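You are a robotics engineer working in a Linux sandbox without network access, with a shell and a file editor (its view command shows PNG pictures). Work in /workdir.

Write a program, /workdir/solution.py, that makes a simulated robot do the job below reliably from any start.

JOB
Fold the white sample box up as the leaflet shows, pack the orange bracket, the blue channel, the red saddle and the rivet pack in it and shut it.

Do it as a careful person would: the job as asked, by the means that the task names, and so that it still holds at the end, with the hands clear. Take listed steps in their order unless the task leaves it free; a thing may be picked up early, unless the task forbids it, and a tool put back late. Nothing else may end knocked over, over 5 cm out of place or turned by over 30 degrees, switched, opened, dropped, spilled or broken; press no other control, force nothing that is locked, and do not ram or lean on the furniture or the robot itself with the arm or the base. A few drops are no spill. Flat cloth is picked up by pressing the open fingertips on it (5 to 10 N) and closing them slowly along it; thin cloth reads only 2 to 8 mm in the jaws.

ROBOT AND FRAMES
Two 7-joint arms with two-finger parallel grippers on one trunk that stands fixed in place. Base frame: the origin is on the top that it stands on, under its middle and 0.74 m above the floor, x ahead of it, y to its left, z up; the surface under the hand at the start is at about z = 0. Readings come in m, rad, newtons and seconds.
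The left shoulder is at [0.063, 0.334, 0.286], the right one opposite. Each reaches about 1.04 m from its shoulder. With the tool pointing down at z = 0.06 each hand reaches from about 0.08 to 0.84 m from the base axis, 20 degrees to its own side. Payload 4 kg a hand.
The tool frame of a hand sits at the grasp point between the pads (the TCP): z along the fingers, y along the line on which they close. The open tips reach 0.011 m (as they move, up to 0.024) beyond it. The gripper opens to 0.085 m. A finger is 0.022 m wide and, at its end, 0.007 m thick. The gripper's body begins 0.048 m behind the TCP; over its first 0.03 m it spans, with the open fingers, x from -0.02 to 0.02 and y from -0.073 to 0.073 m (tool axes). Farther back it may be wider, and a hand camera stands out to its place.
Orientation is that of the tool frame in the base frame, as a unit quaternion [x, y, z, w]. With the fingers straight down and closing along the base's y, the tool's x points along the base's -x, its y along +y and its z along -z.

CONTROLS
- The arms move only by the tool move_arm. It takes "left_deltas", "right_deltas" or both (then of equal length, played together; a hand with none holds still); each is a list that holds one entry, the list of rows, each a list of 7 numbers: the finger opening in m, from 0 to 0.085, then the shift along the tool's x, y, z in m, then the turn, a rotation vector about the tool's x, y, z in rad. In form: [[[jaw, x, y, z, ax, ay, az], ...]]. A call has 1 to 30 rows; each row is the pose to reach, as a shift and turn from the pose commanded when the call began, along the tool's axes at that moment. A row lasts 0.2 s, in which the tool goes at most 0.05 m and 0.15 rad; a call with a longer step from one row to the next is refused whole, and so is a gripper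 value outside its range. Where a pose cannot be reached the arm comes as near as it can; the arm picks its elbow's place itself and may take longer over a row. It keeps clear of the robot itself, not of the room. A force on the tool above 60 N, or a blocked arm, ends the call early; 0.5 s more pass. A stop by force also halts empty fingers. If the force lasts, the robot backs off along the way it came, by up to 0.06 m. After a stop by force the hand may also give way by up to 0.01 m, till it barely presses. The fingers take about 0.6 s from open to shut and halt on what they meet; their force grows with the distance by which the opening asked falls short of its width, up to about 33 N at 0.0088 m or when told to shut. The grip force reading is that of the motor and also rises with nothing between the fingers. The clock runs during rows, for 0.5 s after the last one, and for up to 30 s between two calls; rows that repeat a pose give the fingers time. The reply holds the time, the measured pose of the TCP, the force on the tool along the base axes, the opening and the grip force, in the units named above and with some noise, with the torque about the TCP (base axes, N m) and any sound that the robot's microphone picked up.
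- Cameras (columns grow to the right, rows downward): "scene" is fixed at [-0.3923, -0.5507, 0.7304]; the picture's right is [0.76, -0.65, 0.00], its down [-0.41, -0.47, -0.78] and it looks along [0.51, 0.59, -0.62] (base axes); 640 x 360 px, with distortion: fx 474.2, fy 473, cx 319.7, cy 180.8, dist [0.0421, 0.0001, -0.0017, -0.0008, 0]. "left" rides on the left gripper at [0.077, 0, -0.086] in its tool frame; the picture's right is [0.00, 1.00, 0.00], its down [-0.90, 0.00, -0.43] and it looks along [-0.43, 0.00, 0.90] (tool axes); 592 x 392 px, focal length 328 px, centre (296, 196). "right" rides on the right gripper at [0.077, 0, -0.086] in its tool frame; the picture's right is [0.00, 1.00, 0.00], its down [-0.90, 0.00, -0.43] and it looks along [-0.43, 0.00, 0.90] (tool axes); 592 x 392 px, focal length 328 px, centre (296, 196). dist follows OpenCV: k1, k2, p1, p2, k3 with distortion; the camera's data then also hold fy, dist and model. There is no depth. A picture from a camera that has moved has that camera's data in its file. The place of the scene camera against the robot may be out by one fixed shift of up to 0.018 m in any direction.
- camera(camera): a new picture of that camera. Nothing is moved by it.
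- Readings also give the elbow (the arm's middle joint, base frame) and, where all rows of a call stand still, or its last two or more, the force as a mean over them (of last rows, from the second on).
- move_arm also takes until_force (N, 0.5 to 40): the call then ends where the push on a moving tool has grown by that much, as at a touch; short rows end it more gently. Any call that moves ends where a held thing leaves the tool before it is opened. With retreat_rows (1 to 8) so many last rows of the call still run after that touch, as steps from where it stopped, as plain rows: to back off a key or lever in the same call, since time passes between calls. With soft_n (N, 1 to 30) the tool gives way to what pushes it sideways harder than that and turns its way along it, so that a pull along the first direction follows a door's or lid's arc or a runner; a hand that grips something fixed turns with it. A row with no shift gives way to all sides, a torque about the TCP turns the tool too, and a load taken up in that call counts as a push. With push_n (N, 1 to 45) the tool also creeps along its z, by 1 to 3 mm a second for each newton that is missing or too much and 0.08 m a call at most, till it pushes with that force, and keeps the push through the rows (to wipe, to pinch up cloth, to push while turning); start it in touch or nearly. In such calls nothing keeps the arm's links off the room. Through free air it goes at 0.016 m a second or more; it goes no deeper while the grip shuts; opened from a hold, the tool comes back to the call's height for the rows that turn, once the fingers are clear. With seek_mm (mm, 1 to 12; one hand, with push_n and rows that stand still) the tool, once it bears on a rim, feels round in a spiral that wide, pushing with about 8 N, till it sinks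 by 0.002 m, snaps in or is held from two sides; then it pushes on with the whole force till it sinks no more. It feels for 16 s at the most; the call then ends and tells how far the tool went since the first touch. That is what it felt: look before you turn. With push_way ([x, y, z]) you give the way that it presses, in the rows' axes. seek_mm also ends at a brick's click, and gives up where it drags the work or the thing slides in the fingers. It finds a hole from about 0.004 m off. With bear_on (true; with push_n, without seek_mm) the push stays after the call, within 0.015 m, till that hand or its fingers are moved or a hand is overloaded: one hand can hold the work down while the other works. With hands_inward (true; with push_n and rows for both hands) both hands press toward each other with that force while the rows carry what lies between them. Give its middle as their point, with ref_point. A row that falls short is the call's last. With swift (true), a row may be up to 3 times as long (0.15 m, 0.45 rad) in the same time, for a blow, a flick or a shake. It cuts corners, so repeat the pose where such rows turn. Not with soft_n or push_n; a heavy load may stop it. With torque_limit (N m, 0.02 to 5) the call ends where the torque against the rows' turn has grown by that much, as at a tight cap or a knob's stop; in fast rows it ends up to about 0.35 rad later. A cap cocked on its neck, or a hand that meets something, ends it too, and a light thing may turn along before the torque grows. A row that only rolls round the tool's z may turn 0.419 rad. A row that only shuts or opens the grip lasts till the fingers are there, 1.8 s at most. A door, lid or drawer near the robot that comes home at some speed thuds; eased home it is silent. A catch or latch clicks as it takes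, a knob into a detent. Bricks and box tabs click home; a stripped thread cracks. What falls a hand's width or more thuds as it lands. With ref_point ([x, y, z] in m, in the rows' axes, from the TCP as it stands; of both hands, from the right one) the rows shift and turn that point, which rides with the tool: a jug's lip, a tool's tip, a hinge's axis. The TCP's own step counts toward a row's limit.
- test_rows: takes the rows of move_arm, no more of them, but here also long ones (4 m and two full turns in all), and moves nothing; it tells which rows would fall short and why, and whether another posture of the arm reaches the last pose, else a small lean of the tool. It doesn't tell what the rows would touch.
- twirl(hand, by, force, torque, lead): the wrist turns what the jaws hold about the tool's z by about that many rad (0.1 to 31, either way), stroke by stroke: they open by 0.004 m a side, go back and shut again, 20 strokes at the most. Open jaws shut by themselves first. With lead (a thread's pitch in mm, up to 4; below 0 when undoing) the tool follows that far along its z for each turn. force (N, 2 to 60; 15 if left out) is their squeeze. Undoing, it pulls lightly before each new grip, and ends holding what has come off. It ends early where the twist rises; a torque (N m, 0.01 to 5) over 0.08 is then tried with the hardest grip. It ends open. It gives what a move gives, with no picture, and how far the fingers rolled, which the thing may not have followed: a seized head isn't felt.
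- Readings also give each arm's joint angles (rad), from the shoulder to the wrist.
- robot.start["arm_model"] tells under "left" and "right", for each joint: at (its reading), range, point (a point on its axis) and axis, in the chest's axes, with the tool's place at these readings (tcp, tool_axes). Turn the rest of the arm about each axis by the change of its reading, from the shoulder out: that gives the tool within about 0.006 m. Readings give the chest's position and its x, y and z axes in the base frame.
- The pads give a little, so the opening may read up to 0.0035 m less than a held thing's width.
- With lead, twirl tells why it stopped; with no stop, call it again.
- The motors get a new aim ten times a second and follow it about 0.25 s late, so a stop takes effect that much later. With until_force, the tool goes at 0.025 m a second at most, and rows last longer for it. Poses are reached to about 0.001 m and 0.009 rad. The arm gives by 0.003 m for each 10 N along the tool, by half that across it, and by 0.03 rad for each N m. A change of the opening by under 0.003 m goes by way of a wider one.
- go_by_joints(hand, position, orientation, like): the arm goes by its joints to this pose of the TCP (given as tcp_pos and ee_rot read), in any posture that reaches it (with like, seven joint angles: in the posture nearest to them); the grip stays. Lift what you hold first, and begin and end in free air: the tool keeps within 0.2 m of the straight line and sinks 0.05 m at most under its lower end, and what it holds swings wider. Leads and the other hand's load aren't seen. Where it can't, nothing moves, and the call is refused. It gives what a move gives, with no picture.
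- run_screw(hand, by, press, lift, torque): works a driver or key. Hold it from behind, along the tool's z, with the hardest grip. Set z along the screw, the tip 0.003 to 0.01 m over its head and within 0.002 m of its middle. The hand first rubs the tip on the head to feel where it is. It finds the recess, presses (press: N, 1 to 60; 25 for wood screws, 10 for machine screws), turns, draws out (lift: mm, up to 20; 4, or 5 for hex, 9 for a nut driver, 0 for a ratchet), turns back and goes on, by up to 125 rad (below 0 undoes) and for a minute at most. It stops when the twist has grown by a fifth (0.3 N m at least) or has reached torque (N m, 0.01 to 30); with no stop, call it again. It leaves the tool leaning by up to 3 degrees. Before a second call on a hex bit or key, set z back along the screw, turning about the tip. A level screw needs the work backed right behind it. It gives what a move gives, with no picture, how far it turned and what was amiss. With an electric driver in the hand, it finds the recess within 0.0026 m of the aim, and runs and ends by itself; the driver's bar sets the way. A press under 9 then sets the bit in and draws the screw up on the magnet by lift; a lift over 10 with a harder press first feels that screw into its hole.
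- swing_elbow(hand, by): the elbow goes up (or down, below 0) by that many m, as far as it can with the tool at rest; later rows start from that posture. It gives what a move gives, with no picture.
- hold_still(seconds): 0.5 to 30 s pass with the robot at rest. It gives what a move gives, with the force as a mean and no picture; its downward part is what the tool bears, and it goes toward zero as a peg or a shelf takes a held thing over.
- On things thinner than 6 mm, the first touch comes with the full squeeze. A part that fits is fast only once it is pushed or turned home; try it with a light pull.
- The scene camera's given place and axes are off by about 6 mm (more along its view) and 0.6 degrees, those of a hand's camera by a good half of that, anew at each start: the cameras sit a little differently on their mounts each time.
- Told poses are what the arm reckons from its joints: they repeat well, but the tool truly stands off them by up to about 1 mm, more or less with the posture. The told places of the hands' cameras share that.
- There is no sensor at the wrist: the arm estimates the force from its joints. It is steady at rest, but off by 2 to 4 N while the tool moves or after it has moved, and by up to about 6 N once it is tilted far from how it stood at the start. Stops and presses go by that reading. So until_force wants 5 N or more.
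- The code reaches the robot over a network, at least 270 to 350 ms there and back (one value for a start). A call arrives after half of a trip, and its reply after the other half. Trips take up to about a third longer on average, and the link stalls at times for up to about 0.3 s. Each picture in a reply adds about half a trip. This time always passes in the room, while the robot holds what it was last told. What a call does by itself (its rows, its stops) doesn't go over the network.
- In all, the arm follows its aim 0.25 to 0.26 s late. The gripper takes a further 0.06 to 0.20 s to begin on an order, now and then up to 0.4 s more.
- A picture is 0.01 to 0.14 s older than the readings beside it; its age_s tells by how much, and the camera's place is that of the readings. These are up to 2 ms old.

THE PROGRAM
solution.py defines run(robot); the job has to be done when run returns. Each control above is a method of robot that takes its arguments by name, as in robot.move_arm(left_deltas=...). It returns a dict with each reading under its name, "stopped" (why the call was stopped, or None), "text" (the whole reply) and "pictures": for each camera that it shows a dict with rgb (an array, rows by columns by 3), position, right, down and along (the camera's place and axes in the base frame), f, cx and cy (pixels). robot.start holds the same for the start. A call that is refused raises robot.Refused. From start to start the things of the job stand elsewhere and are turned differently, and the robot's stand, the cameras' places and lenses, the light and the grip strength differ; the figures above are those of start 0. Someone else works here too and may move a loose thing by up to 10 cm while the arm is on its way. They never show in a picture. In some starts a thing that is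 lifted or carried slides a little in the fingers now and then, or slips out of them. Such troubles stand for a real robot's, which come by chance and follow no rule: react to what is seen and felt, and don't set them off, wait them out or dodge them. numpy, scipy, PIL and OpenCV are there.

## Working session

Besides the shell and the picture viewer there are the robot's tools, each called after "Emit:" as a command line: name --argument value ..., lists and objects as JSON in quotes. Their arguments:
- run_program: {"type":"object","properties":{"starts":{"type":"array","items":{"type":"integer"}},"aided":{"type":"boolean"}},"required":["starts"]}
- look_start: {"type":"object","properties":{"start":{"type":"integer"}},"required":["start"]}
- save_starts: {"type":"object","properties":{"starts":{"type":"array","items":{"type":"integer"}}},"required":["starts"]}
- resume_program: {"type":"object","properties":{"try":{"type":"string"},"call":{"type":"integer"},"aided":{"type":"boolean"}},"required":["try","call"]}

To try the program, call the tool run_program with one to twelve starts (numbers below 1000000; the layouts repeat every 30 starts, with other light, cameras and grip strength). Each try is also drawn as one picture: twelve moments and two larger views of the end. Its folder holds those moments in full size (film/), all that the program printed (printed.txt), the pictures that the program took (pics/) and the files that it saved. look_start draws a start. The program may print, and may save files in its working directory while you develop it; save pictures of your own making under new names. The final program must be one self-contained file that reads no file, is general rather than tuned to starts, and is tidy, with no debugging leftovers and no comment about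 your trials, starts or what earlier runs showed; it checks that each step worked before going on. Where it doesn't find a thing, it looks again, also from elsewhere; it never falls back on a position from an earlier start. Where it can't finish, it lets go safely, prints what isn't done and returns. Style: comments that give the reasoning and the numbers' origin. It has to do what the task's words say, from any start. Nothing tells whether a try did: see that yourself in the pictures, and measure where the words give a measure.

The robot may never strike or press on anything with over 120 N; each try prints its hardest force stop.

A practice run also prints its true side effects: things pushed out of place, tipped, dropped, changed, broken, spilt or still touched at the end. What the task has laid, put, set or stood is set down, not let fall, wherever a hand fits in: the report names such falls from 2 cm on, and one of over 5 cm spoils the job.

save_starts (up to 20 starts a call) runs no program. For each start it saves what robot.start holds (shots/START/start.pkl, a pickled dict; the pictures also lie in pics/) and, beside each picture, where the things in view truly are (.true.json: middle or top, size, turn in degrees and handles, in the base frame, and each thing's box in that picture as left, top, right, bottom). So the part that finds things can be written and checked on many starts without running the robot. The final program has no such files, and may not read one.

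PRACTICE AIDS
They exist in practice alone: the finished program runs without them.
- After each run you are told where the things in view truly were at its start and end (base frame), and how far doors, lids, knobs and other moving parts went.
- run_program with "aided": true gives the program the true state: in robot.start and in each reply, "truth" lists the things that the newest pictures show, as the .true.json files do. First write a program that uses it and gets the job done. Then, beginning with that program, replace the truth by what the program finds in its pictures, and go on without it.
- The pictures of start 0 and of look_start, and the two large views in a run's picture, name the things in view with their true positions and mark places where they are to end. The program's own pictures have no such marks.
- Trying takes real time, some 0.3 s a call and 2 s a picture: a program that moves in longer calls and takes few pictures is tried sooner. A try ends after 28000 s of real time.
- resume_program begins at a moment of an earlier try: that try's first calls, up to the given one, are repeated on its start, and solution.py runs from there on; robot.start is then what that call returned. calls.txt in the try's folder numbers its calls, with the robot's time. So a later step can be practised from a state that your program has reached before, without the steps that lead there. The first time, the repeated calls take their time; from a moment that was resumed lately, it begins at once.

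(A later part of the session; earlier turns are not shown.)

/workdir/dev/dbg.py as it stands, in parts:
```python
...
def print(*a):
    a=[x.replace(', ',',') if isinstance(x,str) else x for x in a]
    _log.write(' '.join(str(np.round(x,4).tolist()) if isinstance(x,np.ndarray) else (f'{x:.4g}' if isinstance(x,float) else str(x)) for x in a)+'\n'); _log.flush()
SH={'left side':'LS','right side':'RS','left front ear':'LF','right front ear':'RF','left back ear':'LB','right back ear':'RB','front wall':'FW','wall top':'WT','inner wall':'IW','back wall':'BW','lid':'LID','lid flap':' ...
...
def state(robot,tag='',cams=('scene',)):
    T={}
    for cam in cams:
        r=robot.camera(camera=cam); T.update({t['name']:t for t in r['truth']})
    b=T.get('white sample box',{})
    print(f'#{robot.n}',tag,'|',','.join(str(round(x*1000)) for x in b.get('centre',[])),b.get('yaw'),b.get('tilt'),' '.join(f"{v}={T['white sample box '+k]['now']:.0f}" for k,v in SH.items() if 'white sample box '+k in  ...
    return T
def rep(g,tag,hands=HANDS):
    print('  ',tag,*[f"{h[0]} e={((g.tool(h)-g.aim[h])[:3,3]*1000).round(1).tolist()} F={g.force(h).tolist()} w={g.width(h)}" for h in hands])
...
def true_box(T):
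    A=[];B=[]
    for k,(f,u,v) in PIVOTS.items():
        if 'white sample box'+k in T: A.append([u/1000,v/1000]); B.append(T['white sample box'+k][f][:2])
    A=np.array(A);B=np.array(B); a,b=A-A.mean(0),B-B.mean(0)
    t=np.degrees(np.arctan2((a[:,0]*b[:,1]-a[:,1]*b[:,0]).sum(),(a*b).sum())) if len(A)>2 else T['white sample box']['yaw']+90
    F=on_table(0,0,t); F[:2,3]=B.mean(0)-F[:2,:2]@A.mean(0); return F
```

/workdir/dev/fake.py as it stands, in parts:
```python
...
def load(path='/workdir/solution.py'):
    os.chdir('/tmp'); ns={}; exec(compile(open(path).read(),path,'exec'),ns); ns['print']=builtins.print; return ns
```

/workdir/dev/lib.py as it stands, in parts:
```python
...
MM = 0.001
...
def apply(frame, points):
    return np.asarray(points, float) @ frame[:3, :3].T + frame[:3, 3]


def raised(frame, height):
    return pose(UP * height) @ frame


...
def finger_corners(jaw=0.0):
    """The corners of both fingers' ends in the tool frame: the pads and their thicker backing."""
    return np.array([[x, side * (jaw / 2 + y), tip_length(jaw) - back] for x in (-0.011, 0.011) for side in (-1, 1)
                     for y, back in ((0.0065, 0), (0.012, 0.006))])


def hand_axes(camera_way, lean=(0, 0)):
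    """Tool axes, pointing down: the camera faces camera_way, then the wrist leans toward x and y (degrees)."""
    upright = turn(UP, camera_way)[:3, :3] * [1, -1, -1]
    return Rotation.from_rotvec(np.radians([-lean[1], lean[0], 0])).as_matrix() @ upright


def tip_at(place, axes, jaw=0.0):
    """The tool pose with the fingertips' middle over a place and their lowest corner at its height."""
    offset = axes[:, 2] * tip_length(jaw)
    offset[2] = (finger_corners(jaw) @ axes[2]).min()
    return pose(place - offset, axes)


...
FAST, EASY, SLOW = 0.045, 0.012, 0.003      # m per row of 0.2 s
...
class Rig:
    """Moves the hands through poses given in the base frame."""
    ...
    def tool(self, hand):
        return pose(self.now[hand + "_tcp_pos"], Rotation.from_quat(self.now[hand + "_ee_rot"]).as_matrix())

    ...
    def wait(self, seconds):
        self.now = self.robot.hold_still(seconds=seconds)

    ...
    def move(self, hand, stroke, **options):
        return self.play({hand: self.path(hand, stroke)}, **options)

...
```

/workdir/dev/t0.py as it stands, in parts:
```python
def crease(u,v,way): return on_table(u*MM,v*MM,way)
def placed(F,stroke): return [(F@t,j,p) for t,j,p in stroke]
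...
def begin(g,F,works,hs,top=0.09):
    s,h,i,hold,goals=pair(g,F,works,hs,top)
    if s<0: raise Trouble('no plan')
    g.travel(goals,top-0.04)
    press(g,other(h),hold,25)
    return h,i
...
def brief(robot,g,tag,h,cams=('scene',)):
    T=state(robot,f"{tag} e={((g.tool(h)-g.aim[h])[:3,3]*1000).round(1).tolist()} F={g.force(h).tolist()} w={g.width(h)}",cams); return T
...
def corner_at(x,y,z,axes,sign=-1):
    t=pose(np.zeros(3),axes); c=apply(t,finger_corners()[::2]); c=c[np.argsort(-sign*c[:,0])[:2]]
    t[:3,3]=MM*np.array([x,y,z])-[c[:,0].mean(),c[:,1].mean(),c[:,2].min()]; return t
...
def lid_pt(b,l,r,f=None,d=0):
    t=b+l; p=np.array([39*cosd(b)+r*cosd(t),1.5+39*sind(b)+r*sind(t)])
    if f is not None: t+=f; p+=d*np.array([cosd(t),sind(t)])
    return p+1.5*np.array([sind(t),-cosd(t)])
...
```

```bash
cd /workdir && cat dev/t0.py; echo ------; cat dev/t.py; cat dev/build.sh dev/last.sh
```

```text
def crease(u,v,way): return on_table(u*MM,v*MM,way)
def placed(F,stroke): return [(F@t,j,p) for t,j,p in stroke]
def hover(tool,h): return tool@pose(UP*max(0,h+0.03-tool[2,3])/tool[2,2])
def keys(stroke,top,n=4):
    t=[stroke[i][0] for i in np.linspace(0,len(stroke)-1,n).astype(int)]
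    return [hover(t[0],top)]+t+[hover(t[-1],top)]
def holds(spots,away):
    return [tip_at(MM*np.array([x,y,3.]),hand_axes(away+c,(l*cosd(away+a),l*sind(away+a)))) for l in (15,25,35) for x,y in spots for a in (0,-40,40,-80,80) for c in (0,-70,70)]
def pair(g,F,works,hs,top=0.09):
    W=F@np.array([keys(w,top) for w in works]); H=F@np.array([[hover(t,top),t] for t in hs])
    best=None
    for h in HANDS:
        e,q,b=g.rate(h,W); e2,q2,b2=g.rate(other(h),H)
        s=np.minimum(np.minimum(e[:,None],e2),gap(b[:,None],b2[None])/AMPLE)
        i,j=np.unravel_index((s-0.1*np.arange(len(e))[:,None]/len(e)-0.1*np.arange(len(e2))/len(e2)).argmax(),s.shape)
        val=s[i,j]-0.1*i/len(e)-0.1*j/len(e2)+(W[i,1,1,3]-H[j,1,1,3])*np.sign(g.arms[h].shoulder[1])*2
        if best is None or val>bv: bv=val; best=(s[i,j],h,i,H[j,1],{h:(W[i,0],q[i,0]),other(h):(H[j,0],q2[j,0])})
    print('pair',best[:3],best[3][:3,2])
    return best
def press(g,h,touch,newtons):
    g.move(h,[(raised(touch,0.006),0,FAST/2)]); f0=g.force(h)[2]; depth=0.0105
    for k in range(3):
        g.move(h,[(raised(touch,-depth),0,SLOW)]); f=g.force(h)[2]-f0
        print('   press',depth,f,g.force(h))
        if f>newtons-6: return
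        depth+=(newtons-f)*0.0003
def begin(g,F,works,hs,top=0.09):
    s,h,i,hold,goals=pair(g,F,works,hs,top)
    if s<0: raise Trouble('no plan')
    g.travel(goals,top-0.04)
    press(g,other(h),hold,25)
    return h,i
def leave(g,hands=HANDS,top=0.09):
    for h in hands: g.move(h,[(hover(g.aim[h],top),g.jaw[h],FAST/2)])
LEANS=[(0,0),(0,12),(0,-12),(-10,0),(-10,12),(-10,-12)]
def do_side(g,robot,B,s,wait):
    F=B@crease(0,96.5*s,90*s)
    opts=[(hand_axes(c,l),y) for l in LEANS for y in (0,) for c in (0,180)]
    last=lambda a,y:bite(a,y,39,16,90,3)+press_over(a,y,27,np.linspace(90,133,9))
    h,i=begin(g,F,[last(*o) for o in opts],holds([(-100,0)],180)); a,y=opts[i]
    for st in (bite(a,y,39,0,24,6.5),bite(a,y,39,6,44,4.5)):
        g.move(h,placed(F,st)); rep(g,'bite')
    g.move(h,placed(F,last(a,y))); g.wait(wait); rep(g,'over',[h]); state(robot,'over',[h])
    g.move(h,placed(F,press_over(a,y,27,np.linspace(133,90,5))+[(face_at(20,y,27,a),0,SLOW)]))
    leave(g,[h,other(h)])
    return true_box(state(robot,'side done'))
def do_ear(g,robot,B,s,end,over,wait):
    F=B@crease(0,96.5*s,90*s)
    opts=[hand_axes(c,l) for l in [(0,0),(0,12),(0,-12),(-12,0),(12,0)] for c in range(0,360,45)]
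    st=lambda a:ear_sweep(a,end,80,np.linspace(-20,over,18))
    h,i=begin(g,F,[st(o) for o in opts],holds([(-140,0),(-140,25),(-140,-25)],180)); a=opts[i]
    s0=placed(F,st(a)); g.move(h,[(s0[0][0],0,EASY)]+s0); g.wait(wait); rep(g,'ear',[h]); state(robot,f'ear over {over} {wait}',[other(h),'scene'])
    g.move(h,s0[:7:-1])
    leave(g,[h,other(h)])
    return true_box(state(robot,'ear done'))
def brief(robot,g,tag,h,cams=('scene',)):
    T=state(robot,f"{tag} e={((g.tool(h)-g.aim[h])[:3,3]*1000).round(1).tolist()} F={g.force(h).tolist()} w={g.width(h)}",cams); return T
def arc(a,R,angles,pace=SLOW): return [(face_at(R*cosd(t),0,R*sind(t)-0.4,a),0,pace) for t in angles]
def lift(g,robot,h,F,a,L,end,sq=6.0):
    g.move(h,placed(F,[(face_at(L+6,0,6,a),0,2*EASY),(face_at(L+6,0,-0.6,a),0,SLOW),(face_at(L-sq,0,-0.4,a),0,SLOW)]))
    e=(np.linalg.inv(F)@g.tool(h)-np.linalg.inv(F)@g.aim[h])[:3,3]/MM
    R=L-sq+e[0]-sq; print('   edge',L-sq+e[0],e,g.force(h))
    g.move(h,placed(F,arc(a,R,np.linspace(0,end,int(end*R/57/3.5)+2),2*SLOW))); brief(robot,g,'bite',h)
def do_side(g,robot,B,s,wait,over=150):
    F=B@crease(0,96.5*s,90*s)
    opts=[hand_axes(c,l) for l in LEANS for c in (0,180)]
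    last=lambda a:bite(a,0,39,16,90,3)+press_over(a,0,27,np.linspace(90,over,10))
    h,i=begin(g,F,[last(o) for o in opts],holds([(-100,0)],180)); a=opts[i]
    lift(g,robot,h,F,a,39,55)
    st=last(a); g.move(h,placed(F,[(face_at(44,0,20,a),0,EASY)])); state(robot,'rest')
    g.move(h,placed(F,[(t,j,2*SLOW) for t,j,p in st])); g.wait(wait); brief(robot,g,'over',h,[h])
    g.move(h,placed(F,[(face_at(-15,0,35,a),0,EASY),(face_at(20,0,35,a),0,EASY)]))
    leave(g,[h,other(h)])
    return true_box(state(robot,'side done'))
def do_ear(g,robot,B,s,end,over,wait):
    F=B@crease(0,96.5*s,90*s)
    opts=[hand_axes(c,l) for l in [(0,0),(0,12),(0,-12),(-12,0),(12,0)] for c in range(0,360,45)]
    st=lambda a:ear_sweep(a,end,85,np.linspace(-45,over,18))
    h,i=begin(g,F,[st(o) for o in opts],holds([(-140,0),(-140,25),(-140,-25)],180)); a=opts[i]
    s0=placed(F,st(a)); g.move(h,[(s0[0][0],0,2*EASY)]+[(t,j,EASY) for t,j,p in s0]); g.wait(wait); brief(robot,g,f'ear over {over} {wait}',h,[other(h)])
    g.move(h,[(t,j,EASY) for t,j,p in s0[:9:-1]])
    leave(g,[h,other(h)])
    return true_box(state(robot,'ear done'))
def across(c,x,z,jaw,l=0,y=0,pace=2*SLOW,ly=0):
    ax=hand_axes(c,(l,ly)); return (pose(MM*np.array([x,y,z])-ax[:,2]*tip_length(jaw*MM),ax),jaw*MM,pace)
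def solo(g,h,F,works,top=0.09,jump=True):
    W=F@np.array([keys(w,top,6) for w in works]); e,q,b=g.rate(h,W)
    s=np.minimum(e,gap(b,g.arms[other(h)].balls(g.joints(other(h))))/AMPLE); i=s.argmax(); print('solo',h,e.round(2),s.round(2))
    if s[i]<0: raise Trouble('no room')
    if jump: g.jump(h,W[i,0],q[i,0])
    return i
def do_side(g,robot,B,s,wait,over=150):
    F=B@crease(0,96.5*s,90*s)
    opts=[hand_axes(c,l) for l in LEANS[:3] for c in (0,180)]
    T=lambda a,x,z:(tip_at(MM*np.array([x,0,z]),a),0,2*SLOW)
    last=lambda a:bite(a,0,39,16,90,3)+press_over(a,0,32,np.linspace(90,125,5))+[T(a,39*cosd(over)+3,39*sind(over)+2.8-2.8)]
    h,i=begin(g,F,[last(o) for o in opts],holds([(-110,0)],180)); a=opts[i]
    lift(g,robot,h,F,a,39,55)
    st=last(a); g.move(h,placed(F,[(face_at(44,0,20,a),0,EASY)]+[(t,j,2*SLOW) for t,j,p in st])); g.wait(wait); brief(robot,g,'over',h,[other(h)])
    g.move(h,placed(F,[(t,j,2*SLOW) for t,j,p in press_over(a,0,30,np.linspace(142,65,8))]))
    leave(g,[h,other(h)])
    return true_box(state(robot,'side done'))
def ear_low(yaw,end,angles,side=82,r=36,h=5.5,tilt=(0,0)):
    out=[]
    for an in angles:
        wall=turn((0,-1,0),np.interp(an,(70,130),(side,90)),(0,0,HALF*MM))
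        ear=wall@turn((end,0,0),an,MM*np.array([0,end*EAR_AT,HALF]))
        p,inward=apply(ear,MM*np.array([h,end*(EAR_AT+r),0])),ear[:3,2]
        p[2]=max(p[2],0.007)
        ax=hand_axes(yaw+end*15,-7*inward[:2]+tilt)
        tool=tip_at(p,ax); tool[:3,3]-=inward*[1,1,0]*((apply(tool,finger_corners())-p)@inward).max()
        out.append((tool,0,EASY))
    return out
def do_ear(g,robot,B,s,end,over,wait,nudge=False):
    F=B@crease(0,96.5*s,90*s); an=np.linspace(-36,over,19)
    opts=[(y,t) for t in ((0,0),(0,-9),(0,9),(-6,-9),(-6,9)) for y in (0,180,30,-30,150,210)]
    h,i=begin(g,F,[ear_low(o,end,an,tilt=t) for o,t in opts],holds([(-120,0),(-120,25),(-120,-25)],180)); a,t=opts[i]
    s0=placed(F,ear_low(a,end,an,tilt=t)); s0=[(s0[0][0],0,2*EASY)]+s0
    g.move(h,s0)
    g.wait(wait); brief(robot,g,f'ear over {over} {wait}',h,[other(h)])
    back=ear_low(a,end,np.linspace(over,65,9),90,tilt=t)
    if nudge:
        ax=hand_axes(a,t); back+=[(face_at(12,end*82,25,ax),0,EASY),(face_at(12,end*40,25,ax),0,EASY),(face_at(-0.5,end*40,25,ax),0,SLOW),(face_at(12,end*40,25,ax),0,SLOW)]
    g.move(h,placed(F,back))
    leave(g,[h,other(h)])
    return true_box(state(robot,'ear done'))
def do_front(g,robot,B):
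    F=B@crease(-59,0,180)
    opts=[hand_axes(c,l) for l in LEANS[:1] for c in (0,180)]
    work=lambda a:bite(a,0,83,0,24,6.5)+[(face_at(-30,0,50,a),0,SLOW)]
    h,i=begin(g,F,[work(a) for a in opts],holds([(-98,0)],180),top=0.11); a=opts[i]
    lift(g,robot,h,F,a,83.5,50,5.8)
    g.move(h,placed(F,[(face_at(90,0,15,a),0,EASY)]))
    g.move(h,placed(F,[(face_at(83*cosd(an)-2 if an<70 else 72*cosd(an),0,83*sind(an)-11,a),0,2*SLOW) for an in (20,30,40,50,60,75,90)])); g.wait(2); brief(robot,g,'90',h)
    g.move(h,placed(F,[(face_at(70,0,60,a),0,EASY),(face_at(70,0,100,a),0,EASY)])); brief(robot,g,'rest',h)
    return h
def do_crimp(g,robot,B,h):
    F=B@crease(-59,0,180)
    crimp=lambda c:[across(c,52,75,36),across(c,52,40,36),across(c,44,38,18),across(c,38,35,4),across(c,38,35,0),across(c,40,25,0,-12)]
    c=(90,-90)[solo(g,h,F,[crimp(c) for c in (90,-90)],0.1)]
    g.move(h,placed(F,crimp(c))); brief(robot,g,f'crimp',h,[h])
    g.move(h,placed(F,[across(c,33,39,0),across(c,33,40,20),across(c,33,85,30)])); brief(robot,g,'rest',h,[h])
def do_push(g,robot,B,h,P,first=1,jump=True):
    F=B@crease(-59,0,180)
    st=lambda c:[across(c,x,z,0,l) for x,z,l in P]
    c=(0,180)[solo(g,h,F,[st(c) for c in (0,180)],0.1,jump)]
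    g.move(h,placed(F,st(c)[:first]))
    for k in range(first,len(P)):
        g.move(h,placed(F,[st(c)[k]])); brief(robot,g,f'{P[k]}',h,[other(h)])
        if np.linalg.norm(g.force(h))>40: break
def carry(g,robot,B,h,x,y,hd):
    C=crease(-59,0,180); h0=heading(B); d=wrap(hd-h0)
    way=[on_table(*(B[:2,3]*(1-s)+np.array([x,y])*s),h0+d*s)@C for s in np.linspace(0,1,9)]
    st=lambda c:[placed(f,[across(c,-3.5,18,0,pace=EASY)])[0] for f in way]
    c=(90,-90)[solo(g,h,np.eye(4),[st(c) for c in (90,-90)],0.07)]
    g.move(h,placed(way[0],[across(c,-3.5,60,36),across(c,-3.5,18,36)])); g.grip(h,0)
    g.move(h,st(c)); g.grip(h,0.03); leave(g,[h])
    return true_box(state(robot,'carried'))
def do_tip(g,robot,B):
    F=B@crease(59,0,180)
    opts=[hand_axes(c,l) for l in LEANS[:3] for c in (0,180)]
    P=lambda a,R,t,p=EASY:(face_at(R*cosd(t+6),0,1.5+R*sind(t+6),a),0,p)
    work=lambda a:[P(a,128,0),P(a,115.5,0,SLOW)]+[P(a,115.5,t) for t in np.linspace(0,91,14)]
    h,i=begin(g,F,[work(a) for a in opts],holds([(-24,0)],180)[30:],top=0.13); a=opts[i]
    g.move(h,placed(F,work(a))); g.wait(4); brief(robot,g,'tipped',h)
    g.move(h,placed(F,[P(a,116,t) for t in np.linspace(90,48,7)]+[P(a,135,48,SLOW)]))
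    leave(g,[h,other(h)],0.13)
    state(robot,'tip done')
def lid_box(T):
    A=[];B=[]
    for k,(u,v) in {' back wall':(59,0),' lid':(98,0),' lid flap':(206,0)}.items():
        if 'white sample box'+k in T: A.append([u/1000,v/1000]); B.append(T['white sample box'+k]['pivot'][:2])
    A=np.array(A);B=np.array(B); a,b=A-A.mean(0),B-B.mean(0)
    t=np.degrees(np.arctan2((a[:,0]*b[:,1]-a[:,1]*b[:,0]).sum(),(a*b).sum()))
    F=on_table(0,0,t); F[:2,3]=B.mean(0)-F[:2,:2]@A.mean(0); return F
def do_flat(g,robot,F,L,over,hold,wait=4):
    opts=[hand_axes(c,l) for l in LEANS for c in (0,180)]
    T=lambda a,x,z:(tip_at(MM*np.array([x,0,z]),a),0,2*SLOW)
    last=lambda a:bite(a,0,L,16,90,3)+press_over(a,0,L-6,np.linspace(90,125,5))+[T(a,L*cosd(over)+3,L*sind(over))]
    h,i=begin(g,F,[last(o) for o in opts],holds([(hold,0)],180),top=0.13); a=opts[i]
    lift(g,robot,h,F,a,L,55)
    st=last(a); g.move(h,placed(F,[(face_at(L+5,0,20,a),0,EASY)]+[(t,j,2*SLOW) for t,j,p in st])); g.wait(wait); brief(robot,g,'over',h,[other(h)])
    g.move(h,placed(F,[(t,j,2*SLOW) for t,j,p in press_over(a,0,L-8,np.linspace(over-8,65,8))]))
    leave(g,[h,other(h)],0.13)
    return lid_box(state(robot,'flat done',('scene',h)))
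def do_flap(g,robot,B,over):
    F=B@crease(206,0,0); L=31
    def last(c):
        a=hand_axes(c,(0,0)); 
        return bite(a,0,L,16,90,3)+[press_over(hand_axes(c,(0,0)),0,r,[t])[0] for t,r in ((90,25),(105,25),(120,25))]+[(tip_at(MM*np.array([L*cosd(over)+6,0,L*sind(over)+1]),a),0,SLOW)]
    h,i=begin(g,F,[last(c) for c in (0,180)],[tip_at(MM*np.array([-55,42*k,3.]),hand_axes(c*k,(lx,ly*k))) for k in (1,-1) for lx,ly in ((-10,30),(-15,35)) for c in (90,120,60)],top=0.13); c=(0,180)[i]; a=hand_axes(c)
    o=other(h); g.move(o,[(raised(g.aim[o],-0.007),0,SLOW)])
    lift(g,robot,h,F,a,L,55,7.5)
    st=last(c); g.move(h,placed(F,[(face_at(L+5,0,20,a),0,EASY)]+[(t,j,2*SLOW) for t,j,p in st])); g.wait(4); brief(robot,g,'over',h,[other(h)])
    g.move(h,placed(F,[(t,j,2*SLOW) for t,j,p in press_over(a,0,L-6,np.linspace(over-8,60,8))]))
    leave(g,[h,other(h)],0.13)
    return lid_box(state(robot,'flat done',('scene',h)))
def tip_back(g,robot,B,h):
    F=B@crease(59,0,180)
    P=lambda c,t,up=0:(tip_at(MM*np.array([112*cosd(t)-42*sind(t)+3,0,1.5+up+118*sind(t)+41*cosd(t)]),hand_axes(c)),0,EASY)
    st=lambda c:[P(c,46,10)]+[P(c,t) for t in np.linspace(46,10,7)]
    c=(0,180)[solo(g,h,F,[st(c) for c in (0,180)],0.13)]
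    g.move(h,placed(F,st(c))); leave(g,[h],0.15)
def corner_at(x,y,z,axes,sign=-1):
    t=pose(np.zeros(3),axes); c=apply(t,finger_corners()[::2]); c=c[np.argsort(-sign*c[:,0])[:2]]
    t[:3,3]=MM*np.array([x,y,z])-[c[:,0].mean(),c[:,1].mean(),c[:,2].min()]; return t
def do_shut(g,robot,B,over=3):
    F=B@crease(59,0,0)
    def P(y,b,l,out=0,extra=0):
        t=b+l; x=39*cosd(b)+108*cosd(t)+1.5*sind(t)+out; z=1.5+39*sind(b)+108*sind(t)-1.5*cosd(t)
        x-=10*cosd(max(t,90)); z-=10*sind(max(t,90))
        return (face_at(x,y,z-extra,hand_axes(0)),0,EASY)
    way=[(44,0,15),(44,0),(50,0),(60,0),(70,3),(80,10),(86,20),(86,35),(86,50),(86,60),(85,72),(85,80),(85,86),(87,89),(90,90),(90,90,0,5),(90,90,0,12),(90,90,0,22)]
    st=lambda c:[P(c,*w) for w in way]
    hs=[corner_at(-109.5+over,65*k,46,hand_axes(180,(-17,25*k)),1) for k in (1,-1)]
    h,i=begin(g,F,[st(c)[:13] for c in (30,-30)],hs,top=0.15); c=(30,-30)[i]
    g.move(h,placed(F,st(c)[:9]))
    for k in range(9,len(way)):
        g.move(h,placed(F,[st(c)[k]])); brief(robot,g,f'{way[k]}',h,[other(h)])
        if k==13: leave(g,[other(h)],0.1)
    g.wait(30); g.wait(30)
    leave(g,[h],0.16); state(robot,'free',('scene','left')); g.wait(20); state(robot,'later',('scene','left'))
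def lid_pt(b,l,r,f=None,d=0):
    t=b+l; p=np.array([39*cosd(b)+r*cosd(t),1.5+39*sind(b)+r*sind(t)])
    if f is not None: t+=f; p+=d*np.array([cosd(t),sind(t)])
    return p+1.5*np.array([sind(t),-cosd(t)])
def do_crease(g,robot,F,L,over,hs,sq=6,extra=0):
    def last(c):
        a=hand_axes(c,(0,0)); return bite(a,0,L,16,over,3)
    h,i=begin(g,F,[last(c) for c in (0,180)],hs,top=0.13); c=(0,180)[i]; a=hand_axes(c)
    o=other(h)
    if extra: g.move(o,[(raised(g.aim[o],-extra),0,SLOW)])
    lift(g,robot,h,F,a,L,55,sq)
    st=last(c); g.move(h,placed(F,[(face_at(L+5,0,20,a),0,EASY)]+[(t,j,2*SLOW) for t,j,p in st])); brief(robot,g,'over',h,[other(h)])
    g.move(h,placed(F,[(face_at(L,0,18,a),0,2*SLOW)]))
    leave(g,[h,other(h)],0.13)
    return lid_box(state(robot,'flat done',('scene',h)))
def do_tuck(g,robot,B):
    F=B@crease(59,0,0); h,o='right','left'
    def P(b,l,r,out=0,extra=0,lean=0):
        x,z=lid_pt(b,l,r) if b+l>=90 else lid_pt(b,l,108)-[0,10]
        return (corner_at(x+out,0,z-extra,hand_axes(0,(lean,0))),0,EASY)
    def Q(l,f,d=24,out=0):
        x,z=lid_pt(90,l,108,f,d); return (corner_at(x-out,0,z,hand_axes(180,(-20,0)),1),0,2*SLOW)
    st=[P(44,0,0,15),P(44,0,0),P(60,0,0),P(75,5,0),P(85,10,95),P(90,20,80),P(90,35,60,lean=5),P(90,50,48,lean=10)]
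    hs=[tip_at(MM*np.array([-122,60*k,42.5]),hand_axes(c,(-8,20*k))) for k in (1,-1) for c in (180,)]
    begin(g,F,[st],hs,top=0.15)
    g.move(h,placed(F,st)); brief(robot,g,'50',h,[o])
    g.move(o,[(F@pose((-0.03,0,0.03))@np.linalg.inv(F)@raised(g.aim[o],0.012),0,EASY)][:0]+[(raised(g.aim[o],0.016),0,EASY)]+placed(F,[Q(70,50,out=25)]))
    g.move(h,placed(F,[P(90,60,45,lean=10),P(90,70,45,0,2,lean=10)])); T=brief(robot,g,'70',h,[o])
    F=true_box(T)@crease(59,0,0)
    g.move(o,placed(F,[Q(70,f) for f in (45,60,75)])); brief(robot,g,'f75',o,[o])
    g.move(o,placed(F,[Q(70,f) for f in (90,100,110)])); brief(robot,g,'f110',o,[o])
    for l,q in ((76,(-103,47)),(83,(-105,44.5))):
        g.play({h:g.path(h,placed(F,[(P(90,l,45,0,4,lean=10)[0],0,0.0015)])),o:g.path(o,placed(F,[(corner_at(q[0],0,q[1],hand_axes(180,(-20,0)),1),0,0.002)]))}); brief(robot,g,f'l{l}',h,[o])
    g.move(o,placed(F,[(corner_at(-130,0,60,hand_axes(180,(-20,0)),1),0,2*SLOW)])); brief(robot,g,'left off',h,[o])
    for e in (4,9,14):
        g.move(h,placed(F,[(P(90,90,45,-2,e,lean=10)[0],0,SLOW)])); brief(robot,g,f'down {e}',h,[o])
    g.wait(8)
    for e in (3,-1,-5,-12,-40):
        g.move(h,placed(F,[(P(90,90,45,-2,e,lean=10)[0],0,SLOW)])); brief(robot,g,f'up {e}',h,[o])
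    g.wait(20); state(robot,'later',[o])
------
def test(robot):
    g=Rig(robot); B=lid_box(state(robot,'',('scene','left','right')))
    for k in ('left front ear','right front ear','wall top','inner wall','left back ear','right back ear','left side','right side','front wall'): SH.pop(k)
    B=do_crease(g,robot,B@crease(206,0,0),31,92,[tip_at(MM*np.array([-55,42*k,3.]),hand_axes(c*k,(lx,ly*k))) for k in (1,-1) for lx,ly in ((-10,30),(-15,35)) for c in (90,120,60)],7.5,0.007)
    tip_back(g,robot,B,'left')
    B=true_box(state(robot,'',('scene','left','right')))
    do_tuck(g,robot,B)
#!/bin/bash
cd /workdir; cat dev/src/*.py > dev/lib.py
if [ -n "$1" ]; then cat dev/lib.py dev/dbg.py "$@" > solution.py; else cp dev/lib.py solution.py; fi
python3 -m py_compile solution.py
#!/bin/bash
date; d=$(ls -d /workdir/runs/* | tail -1); echo $d; cat $d/log.txt
```

```bash
cd /workdir && ls shots/3 shots/3/pics runs/051_start3 runs/050_start3; python3 -c "
import json
d=json.load(open('shots/3/pics/000_scene.true.json'))
for t in (d if isinstance(d,list) else d.get('things',d)): print(t)
" | cut -c1-400; tail -20 runs/051_start3/calls.txt | cut -c1-160; cat runs/051_start3/log.txt | cut -c1-220
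```

```text
runs/050_start3:
calls.txt
film
film.png
log.txt
pics
pics.pkl
printed.txt
solution.py

runs/051_start3:
calls.txt
film
film.png
log.txt
pics
pics.pkl
printed.txt
solution.py

shots/3:
pics
start.pkl

shots/3/pics:
000_left.json
000_left.png
000_left.true.json
000_right.json
000_right.png
000_right.true.json
000_scene.json
000_scene.png
000_scene.true.json
{'name': 'white sample box', 'centre': [0.256, -0.02, 0.002], 'size': [0.193, 0.118, 0.003], 'yaw': 83.0, 'tilt': 0, 'foot_top_z': [0.0, 0.003], 'box': [283, 180, 375, 252]}
{'name': 'orange bracket', 'centre': [0.185, -0.377, 0.014], 'size': [0.05, 0.032, 0.028], 'yaw': -85.0, 'tilt': 0, 'foot_top_z': [0.0, 0.028], 'box': [190, 297, 212, 324]}
{'name': 'white sample box inside', 'top': [0.254, -0.02, 0.003], 'size': [0.166, 0.081], 'yaw': 83.0}
{'name': 'blue channel', 'centre': [0.055, -0.24, 0.012], 'size': [0.06, 0.03, 0.024], 'yaw': -4.0, 'tilt': 0, 'foot_top_z': [0.0, 0.024], 'box': [184, 218, 214, 246]}
{'name': 'red saddle', 'centre': [0.157, 0.201, 0.012], 'size': [0.03, 0.056, 0.024], 'yaw': -139.0, 'tilt': 0, 'foot_top_z': [0.0, 0.024], 'box': [339, 138, 353, 155]}
{'name': 'rivet pack', 'centre': [0.337, -0.237, 0.012], 'size': [0.055, 0.034, 0.024], 'yaw': 158.0, 'tilt': 0, 'foot_top_z': [0.0, 0.024], 'box': [288, 278, 317, 312]}
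{'name': 'white sample box inner wall', 'centre': [0.379, -0.036, 0.002], 'handles': [[0.39, -0.037, 0.002]], 'moves': 'turns', 'axis': [-0.13, -0.99, 0.0], 'pivot': [0.36, -0.034, 0.002], 'now': 0.0, 'shut_open': [90.0, 0.0], 'box': [338, 214, 402, 272]}
{'name': 'white sample box wall top', 'centre': [0.357, -0.033, 0.002], 'moves': 'turns', 'axis': [-0.13, -0.99, 0.0], 'pivot': [0.353, -0.033, 0.002], 'now': -0.0, 'shut_open': [90.0, 0.0], 'box': [336, 213, 390, 263]}
{'name': 'white sample box front wall', 'centre': [0.334, -0.03, 0.002], 'moves': 'turns', 'axis': [-0.13, -0.99, 0.0], 'pivot': [0.314, -0.028, 0.002], 'now': -0.0, 'shut_open': [90.0, 0.0], 'box': [321, 203, 389, 262]}
{'name': 'white sample box right front ear', 'centre': [0.35, 0.085, 0.002], 'handles': [[0.367, 0.078, 0.002]], 'moves': 'turns', 'axis': [-0.13, -0.99, 0.0], 'pivot': [0.326, 0.089, 0.002], 'now': 0.0, 'shut_open': [90.0, 0.0], 'box': [375, 194, 398, 213]}
{'name': 'white sample box left front ear', 'centre': [0.32, -0.145, 0.002], 'handles': [[0.339, -0.14, 0.002]], 'moves': 'turns', 'axis': [-0.13, -0.99, 0.0], 'pivot': [0.296, -0.143, 0.002], 'now': 0.0, 'shut_open': [90.0, 0.0], 'box': [308, 252, 337, 272]}
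{'name': 'white sample box right side', 'centre': [0.271, 0.095, 0.002], 'moves': 'turns', 'axis': [0.99, -0.13, 0.0], 'pivot': [0.268, 0.076, 0.002], 'now': 0.0, 'shut_open': [90.0, 0.0], 'box': [339, 173, 384, 202]}
{'name': 'white sample box left side', 'centre': [0.241, -0.135, 0.002], 'moves': 'turns', 'axis': [-0.99, 0.13, 0.0], 'pivot': [0.243, -0.116, 0.002], 'now': 0.0, 'shut_open': [90.0, 0.0], 'box': [271, 224, 320, 262]}
{'name': 'white sample box back wall', 'centre': [0.178, -0.01, 0.002], 'moves': 'turns', 'axis': [0.13, 0.99, 0.0], 'pivot': [0.197, -0.012, 0.002], 'now': -0.0, 'shut_open': [90.0, 0.0], 'box': [271, 173, 337, 224]}
{'name': 'white sample box right back ear', 'centre': [0.193, 0.105, 0.002], 'handles': [[0.177, 0.103, 0.002]], 'moves': 'turns', 'axis': [0.13, 0.99, 0.0], 'pivot': [0.216, 0.103, 0.002], 'now': 0.0, 'shut_open': [90.0, 0.0], 'box': [326, 166, 348, 180]}
{'name': 'white sample box left back ear', 'centre': [0.163, -0.125, 0.002], 'handles': [[0.148, -0.115, 0.002]], 'moves': 'turns', 'axis': [0.13, 0.99, 0.0], 'pivot': [0.185, -0.129, 0.002], 'now': 0.0, 'shut_open': [90.0, 0.0], 'box': [261, 214, 283, 234]}
243 604.4 s camera
244 606.1 s move_arm
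245 606.5 s camera
246 607.9 s move_arm
247 608.3 s camera
248 609.7 s move_arm
249 610.1 s camera
250 619.2 s hold_still
251 620.8 s move_arm
252 621.3 s camera
253 622.9 s move_arm
254 623.2 s camera
255 624.7 s move_arm
256 625.1 s camera
257 626.8 s move_arm
258 627.2 s camera
259 630.2 s move_arm
260 630.8 s camera
261 651.9 s hold_still
262 652.3 s camera
#3  | 270,62,43 180 45 LS=89 RS=89 LB=89 RB=90 WT=83 IW=96 BW=45 LW=86 RW=86
pair (np.float64(0.7593365500998406), 'right', np.int64(0)) [-0.4974, -0.1658, -0.8515]
   press 0.0105 19 [-2.9, 5.3, 19.3]
   press 0.0123 21.3 [-3.2, 5.8, 21.6]
   edge 31 [7.5, -0.2, 0.1636] [1.1, -15.6, 4.0]
#13 bite e=[-0.3,-9.8,1.2] F=[2.5,-21.9,9.5] w=0.0 | 271,62,44 180 45 BW=45 FL=42 LW=86 RW=86
#15 over e=[0.3,-1.9,0.7] F=[0.9,-6.0,1.6] w=0.0 | 271,62,44 180 45 BW=45 FL=90 LW=86 RW=86
#20 flat done | 272,62,43 180 45 BW=45 FL=46 LW=86 RW=86
solo left [1.0, 1.0] [1.0, 1.0]
#26  | 272,81,2 180 0 FL=46 LW=86 RW=86
pair (np.float64(1.0), 'right', np.int64(0)) [-0.3416, -0.1346, -0.9302]
   press 0.0105 13.2 [-1.8, 0.5, 13.3]
   press 0.01404 21.2 [-2.5, 0.5, 21.3]
#33 50 e=[0.1,0.1,1.3] F=[1.8,-2.2,3.4] w=0.0 | 272,81,2 180 0 BW=91 LID=48 FL=45 LW=86 RW=86
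#36 70 e=[-0.2,0.2,1.3] F=[0.2,-0.2,4.4] w=0.0 | 272,81,2 180 0 BW=91 LID=70 FL=45 LW=86 RW=86
#38 f75 e=[0.5,0.3,0.7] F=[0.0,-0.7,0.4] w=0.0 | 272,76,2 180 0 BW=91 LID=74 FL=50 LW=86
#40 f110 e=[-0.4,0.2,0.3] F=[-0.7,0.2,0.2] w=0.0 | 271,63,2 180 0 BW=90 LID=77 FL=50 LW=86
#42 l76 e=[-0.1,-0.1,1.0] F=[0.4,-0.1,3.4] w=0.0 | 271,63,2 180 0 BW=91 LID=83 FL=46 LW=87
#44 l83 e=[0.2,-0.2,4.5] F=[-0.9,-3.8,11.4] w=0.0 | 272,64,2 180 0 BW=91 LID=85 FL=32 LW=87
#46 left off e=[0.4,0.1,4.4] F=[-0.7,-3.6,11.5] w=0.0 | 272,64,2 180 0 BW=91 LID=85 FL=30 LW=87
#48 down 4 e=[0.5,-2.0,9.0] F=[-3.0,-7.7,22.0] w=0.0 | 272,64,1 180 0 BW=91 LID=86 FL=18 LW=87
#50 down 9 e=[0.7,-1.4,13.3] F=[-4.0,-7.4,31.0] w=0.0 | 272,65,1 180 0 BW=91 LID=87 FL=10 LW=87
#52 down 14 e=[1.0,-1.0,18.1] F=[-6.1,-9.5,41.8] w=0.0 | 272,65,1 180 0 BW=91 LID=87 FL=8 LW=87
#55 up 3 e=[2.0,0.2,7.3] F=[0.9,-2.4,15.4] w=0.0 | 273,67,1 -180 0 BW=91 LID=87 FL=9 LW=87
#57 up -1 e=[1.8,0.2,3.8] F=[2.0,-1.4,9.1] w=0.0 | 273,67,2 -180 0 BW=91 LID=87 FL=10 LW=87
#59 up -5 e=[0.6,-0.7,0.9] F=[1.2,0.5,1.3] w=0.0 | 272,66,2 180 0 BW=90 LID=87 FL=22 LW=87
#61 up -12 e=[0.1,-0.4,-0.1] F=[1.0,-0.1,-1.0] w=0.0 | 272,68,2 180 0 BW=88 LID=80 FL=22 LW=86
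#63 up -40 e=[-0.2,-0.5,0.0] F=[1.8,0.1,-0.5] w=0.0 | 271,98,2 -180 0 BW=70 LID=65 FL=22 LW=86 RW=86
#65 later | 271,98,2 -180 0 BW=70 LID=65 FL=22 LW=86 RW=86
```

```bash
cd /workdir && cat runs/050_start3/log.txt | cut -c1-220; ls runs/003_start24/pics | head -50
```

```text
#3  | 270,62,43 180 45 LS=89 RS=89 LB=89 RB=90 WT=83 BW=45 LW=86 RW=86
pair (np.float64(0.7593365500998406), 'right', np.int64(0)) [-0.5669, -0.2429, -0.7872]
   press 0.0105 18.1 [-2.3, 4.8, 18.5]
   press 0.01257 22.4 [-2.7, 5.8, 22.8]
   edge 31 [7.5, -0.5, 0.2636] [0.3, -17.0, 4.1]
#13 bite e=[-0.5,-9.9,1.4] F=[2.2,-21.7,10.0] w=0.0 | 270,61,44 180 45 LS=89 BW=45 FL=42 LW=86 RW=86
#17 over e=[0.1,-0.5,0.6] F=[0.5,-2.4,2.8] w=0.0 | 271,61,44 180 45 LS=89 BW=45 FL=148 LW=86 RW=86
#22 flat done | 272,62,43 180 45 LS=89 FW=89 BW=45 FL=86 LW=86 RW=86
solo left [1.0, 1.0] [1.0, 1.0]
#28  | 272,80,2 180 0 LS=89 RS=89 FW=89 FL=86 LW=86 RW=86
pair (np.float64(0.8659278750419617), 'right', np.int64(1)) [-0.4166, -0.2828, -0.864]
   press 0.0105 16.1 [-0.7, 2.2, 16.0]
   press 0.01317 21.9 [-1.3, 2.7, 21.8]
#36 (86,60) e=[0.1,-0.0,-0.3] F=[0.5,-1.5,2.4] w=0.0 | 272,80,2 180 1 LS=89 RS=89 FW=90 BW=91 LID=54 FL=86 LW=86 RW=86
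#38 (85,72) e=[0.1,-0.0,0.7] F=[1.5,-3.6,3.5] w=0.0 | 272,80,2 179 0 LS=89 RS=89 FW=89 BW=91 LID=65 FL=94 LW=86 RW=86
#40 (85,80) e=[0.1,0.2,0.3] F=[1.7,-1.9,3.0] w=0.0 | 272,80,2 179 0 LS=89 RS=89 FW=89 BW=91 LID=74 FL=103 LW=86 RW=86
#42 (85,86) e=[-0.2,-0.2,0.6] F=[0.3,-0.9,2.9] w=0.0 | 272,80,2 179 0 LS=89 RS=89 FW=89 BW=90 LID=80 FL=104 LW=86 RW=86
#44 (87,89) e=[-0.2,-1.4,2.7] F=[-1.1,-5.0,7.6] w=0.0 | 272,81,2 179 1 LS=89 RS=89 FW=89 BW=90 LID=85 FL=107 LW=87 RW=87
#47 (90,90) e=[-0.2,-0.0,0.7] F=[-0.1,-0.5,2.3] w=0.0 | 272,84,2 178 0 RS=89 FW=89 BW=90 LID=89 FL=91 LW=87 RW=87
#49 (90,90,0,5) e=[-0.1,0.1,1.8] F=[-0.4,0.1,4.5] w=0.0 | 272,84,2 178 0 RS=89 FW=89 BW=91 LID=92 FL=88 LW=87 RW=87
#51 (90,90,0,12) e=[-0.2,0.4,6.7] F=[-1.6,-2.3,15.0] w=0.0 | 272,84,2 178 0 RS=89 FW=89 BW=91 LID=93 FL=88 LW=87 RW=87
#53 (90,90,0,22) e=[-0.1,0.6,16.4] F=[-4.6,-7.6,34.8] w=0.0 | 272,84,1 178 0 RS=89 FW=89 BW=91 LID=93 FL=88 LW=87 RW=87
#58 free | 269,94,2 175 0 LS=90 RS=90 FW=89 BW=52 LID=56 FL=87 LW=86 RW=86
#61 later | 269,94,2 175 0 LS=90 RS=90 FW=89 LID=56 FL=87 LW=86 RW=86
000_left.json
000_left.png
000_right.json
000_right.png
000_scene.json
000_scene.png
005_right.json
005_right.png
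007_right.json
007_right.png
010_right.json
010_right.png
012_right.json
012_right.png
015_right.json
015_right.png
017_right.json
017_right.png
021_right.json
021_right.png
024_right.json
024_right.png
028_right.json
028_right.png
031_right.json
031_right.png
```

```bash
cd /workdir && sed -n 215,234p runs/051_start3/calls.txt | tr '\n' ';'; cat >> dev/t0.py <<'EOF'
def do_tuck2(g,robot,B,h='right',o='left',y=0):
    F=B@crease(59,0,0)
    def P(b,l,r,out=0,extra=0,lean=0,yy=y,ly=0):
        x,z=lid_pt(b,l,r) if b+l>=90 else lid_pt(b,l,108)-[0,10]
        return (corner_at(x+out,yy,z-extra,hand_axes(0,(lean,ly))),0,EASY)
    def Q(l,f,out=0,low=8):
        x,z=lid_pt(90,l,108,f,31); return (corner_at(x-out+low*0.1,y,z-low,hand_axes(180,(-6,0)),1),0,2*SLOW)
    st=[P(44,0,0,15),P(44,0,0),P(60,0,0),P(75,5,0),P(85,10,95),P(90,20,70,lean=5),P(90,35,45,lean=10),P(90,48,26,0,1,lean=15),P(90,60,22,-2,3,lean=15)]
    hs=[tip_at(MM*np.array([-122,60*k,42.5]),hand_axes(c,(-8,20*k))) for k in (1,-1) for c in (180,)]
    begin(g,F,[st],hs,top=0.15)
    g.move(h,placed(F,st)); brief(robot,g,'60',h,[o])
    g.move(o,[(raised(g.aim[o],0.016),0,EASY)]+placed(F,[Q(60,46,out=12,low=30),Q(60,46,out=12)]))
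    T=brief(robot,g,'front',h,[o]); l=T['white sample box lid']['now']
    F=true_box(T)@crease(59,0,0)
    g.move(o,placed(F,[Q(l,46,8),Q(l,46),Q(l+2,65)])); brief(robot,g,'f65',o,[o])
    g.move(o,placed(F,[Q(l+4,80,-2),Q(65,92,-4)])); brief(robot,g,'f92',o,[o]); rep(g,'')
    g.move(o,placed(F,[Q(68,102,-4)])); brief(robot,g,'f102',o,[o]); rep(g,'')
EOF
cat > dev/t.py <<'EOF'
def test(robot):
    g=Rig(robot)
    for k in ('left front ear','right front ear','wall top','inner wall','left back ear','right back ear','left side','right side','front wall'): SH.pop(k)
    B=true_box(state(robot,'',('scene','left','right')))
    do_tuck2(g,robot,B)
EOF
dev/build.sh dev/t0.py dev/t.py
```

```text
215 552.4 s move_arm;216 552.8 s camera;217 553.3 s camera;218 557.6 s go_by_joints;219 561.2 s move_arm;220 563.1 s move_arm;221 563.5 s camera;222 564.0 s camera;223 564.6 s camera;224 566.5 s go_by_joints;225 570.9 s go_by_joints;226 573.0 s move_arm;227 575.1 s move_arm;228 576.4 s move_arm;229 582.7 s move_arm;230 583.0 s camera;231 589.8 s move_arm;232 591.1 s move_arm;233 591.4 s camera;234 594.3 s move_arm;
```

Emit:
resume_program --try "051_start3" --call 220 --aided true

```text
start 3: the program ran to its end; ended at 596 s after 18 calls; force stops 0; side effects: pk box roll is still touched; pk box lid is still touched; pk box flap is still touched; picture: runs/052_start3/film.png
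truly, at the start (base frame, m): white sample box middle [0.256, -0.02, 0.002], turned 83.0 degrees; orange bracket middle [0.185, -0.377, 0.014], turned -85.0 degrees; white sample box inside top [0.254, -0.02, 0.003], turned 83.0 degrees; blue channel middle [0.055, -0.24, 0.012], turned -4.0 degrees; red saddle middle [0.157, 0.201, 0.012], turned -139.0 degrees; rivet pack middle [0.337, -0.237, 0.012], turned 158.0 degrees; white sample box inner wall middle [0.379, -0.036, 0.002], turned to 0.0 degrees (shut 90.0, open 0.0); white sample box wall top middle [0.357, -0.033, 0.002], turned to -0.0 degrees (shut 90.0, open 0.0); white sample box front wall middle [0.334, -0.03, 0.002], turned to -0.0 degrees (shut 90.0, open 0.0); white sample box right front ear middle [0.35, 0.085, 0.002], turned to 0.0 degrees (shut 90.0, open 0.0); white sample box left front ear middle [0.32, -0.145, 0.002], turned to 0.0 degrees (shut 90.0, open 0.0); white sample box right side middle [0.271, 0.095, 0.002], turned to 0.0 degrees (shut 90.0, open 0.0); white sample box left side middle [0.241, -0.135, 0.002], turned to 0.0 degrees (shut 90.0, open 0.0); white sample box back wall middle [0.178, -0.01, 0.002], turned to -0.0 degrees (shut 90.0, open 0.0); white sample box right back ear middle [0.193, 0.105, 0.002], turned to 0.0 degrees (shut 90.0, open 0.0); white sample box left back ear middle [0.163, -0.125, 0.002], turned to 0.0 degrees (shut 90.0, open 0.0)
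truly, at the end (base frame, m): white sample box middle [0.272, 0.081, 0.002], turned 180.0 degrees; orange bracket middle [0.185, -0.377, 0.014], turned -85.0 degrees; blue channel middle [0.055, -0.24, 0.012], turned -4.0 degrees; red saddle middle [0.157, 0.201, 0.012], turned -139.0 degrees; rivet pack middle [0.337, -0.237, 0.012], turned 158.0 degrees; white sample box lid flap middle [0.272, 0.122, 0.069], turned to 101.5 degrees (shut 90.0, open 0.0); white sample box wall top middle [0.272, 0.137, 0.041], turned to 82.9 degrees (shut 90.0, open 0.0); white sample box inner wall middle [0.272, 0.133, 0.022], turned to 96.0 degrees (shut 90.0, open 0.0); white sample box front wall middle [0.272, 0.14, 0.021], turned to 89.3 degrees (shut 90.0, open 0.0); white sample box lid middle [0.272, 0.07, 0.062], turned to 68.4 degrees (shut 90.0, open 0.0); white sample box back wall middle [0.271, 0.021, 0.021], turned to 87.7 degrees (shut 90.0, open 0.0); white sample box right lid wing middle [0.179, 0.078, 0.05], turned to 86.3 degrees (shut 90.0, open 0.0); white sample box left lid wing middle [0.365, 0.077, 0.05], turned to 86.0 degrees (shut 90.0, open 0.0); white sample box right side middle [0.175, 0.081, 0.021], turned to 88.6 degrees (shut 90.0, open 0.0); white sample box left side middle [0.369, 0.08, 0.021], turned to 88.6 degrees (shut 90.0, open 0.0); leaflet middle [-0.169, 0.011, 0.133], turned 90.0 degrees
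truly, parts that move: white sample box inner wall turns from 90 (shut) to 0 (open) degrees: 0 at the start, 0 to 96 on the way, 96 at the end; white sample box wall top turns from 90 (shut) to 0 (open) degrees: -0 at the start, -0 to 82.9 on the way, 82.9 at the end; white sample box front wall turns from 90 (shut) to 0 (open) degrees: -0 at the start, -0 to 90.6 on the way, 89.3 at the end; white sample box right front ear turns from 90 (shut) to 0 (open) degrees: 0 at the start, 0 to 0 on the way, 0 at the end; white sample box left front ear turns from 90 (shut) to 0 (open) degrees: 0 at the start, 0 to 0 on the way, 0 at the end; white sample box right side turns from 90 (shut) to 0 (open) degrees: 0 at the start, 0 to 88.7 on the way, 88.6 at the end; white sample box left side turns from 90 (shut) to 0 (open) degrees: 0 at the start, 0 to 88.7 on the way, 88.6 at the end; white sample box back wall turns from 90 (shut) to 0 (open) degrees: -0 at the start, -0 to 90.7 on the way, 87.7 at the end
```

```bash
/workdir/dev/last.sh | grep -v -E "^   press|^pair" | cut -c1-200
```

```text
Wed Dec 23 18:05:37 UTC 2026
/workdir/runs/052_start3
#3  | 272,81,2 180 0 FL=46 LW=86 RW=86
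#10 60 e=[0.2,-0.4,7.3] F=[0.5,-5.2,18.9] w=0.0 | 272,81,1 180 0 BW=91 LID=50 FL=42 LW=86
#12 front e=[0.3,-0.5,1.8] F=[1.0,-0.4,7.1] w=0.0 | 272,81,2 180 0 BW=91 LID=61 FL=38 LW=86
#14 f65 e=[0.1,0.2,0.4] F=[1.3,1.7,-1.3] w=0.0 | 272,81,2 180 0 BW=90 LID=62 FL=61 LW=86 RW=86
#16 f92 e=[-0.0,2.1,-0.5] F=[1.2,3.7,-0.6] w=0.0 | 272,81,2 180 0 BW=88 LID=66 FL=91 LW=86 RW=86
    l e=[-0.0,2.1,-0.5] F=[1.2,3.7,-0.6] w=0.0 r e=[0.2,-2.1,1.2] F=[0.4,-3.7,7.2] w=0.0
#18 f102 e=[-0.1,1.3,0.7] F=[-0.1,4.2,1.8] w=0.0 | 272,81,2 180 0 BW=88 LID=68 FL=102 LW=86 RW=86
    l e=[-0.1,1.3,0.7] F=[-0.1,4.2,1.8] w=0.0 r e=[0.4,-1.9,0.3] F=[0.2,-3.5,4.4] w=0.0
```

```bash
cd /workdir && ls runs | tail -2 && tail -4 runs/052_start3/calls.txt
cat > dev/t.py <<'EOF'
def test(robot):
    g=Rig(robot); h,o='right','left'
    for k in ('left front ear','right front ear','wall top','inner wall','left back ear','right back ear','left side','right side','front wall'): SH.pop(k)
    B=true_box(state(robot,'',('scene','left','right')))
    F=B@crease(59,0,0); Fi=np.linalg.inv(F)
    c=apply(Fi@g.tool(o),finger_corners()[::2])/MM; print(c.round(1))
    L=lambda x,z,l=-6,p=SLOW:(corner_at(x,0,z,hand_axes(180,(l,0)),1),0,p)
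    def P(b,l,r,out=0,extra=0,lean=0,yy=0,ly=0,p=EASY):
        x,z=lid_pt(b,l,r); return (corner_at(x+out,yy,z-extra,hand_axes(0,(lean,ly))),0,p)
    g.move(o,placed(F,[L(-103,42)])); brief(robot,g,'down',o,[o])
    g.move(o,placed(F,[L(-103,37,-17)])); brief(robot,g,'on roll',o,[o])
    g.move(h,placed(F,[P(90,70,22,0,-8,15),P(90,70,55,0,-6,25)])); brief(robot,g,'moved',h,[o])
    for l in (75,80,84):
        g.move(h,placed(F,[P(90,l,55,-2,3,25,p=SLOW)])); brief(robot,g,f'l{l}',h,[o])
    g.move(o,placed(F,[L(-108,46,-17),L(-140,70,-17,EASY)])); brief(robot,g,'left off',h,[o])
    for e in (3,7,12):
        g.move(h,placed(F,[P(90,90,55,-3,e,25,p=SLOW)])); brief(robot,g,f'down {e}',h,[o])
    g.wait(6)
    for e in (3,0,-3,-8,-20):
        g.move(h,placed(F,[P(90,90,55,-3,e,25,p=SLOW)])); brief(robot,g,f'up {e}',h,[o])
    g.wait(20); state(robot,'later',[o])
EOF
dev/build.sh dev/t0.py dev/t.py
```

```text
051_start3
052_start3
235 593.5 s move_arm
236 593.8 s camera
237 595.2 s move_arm
238 595.7 s camera
```

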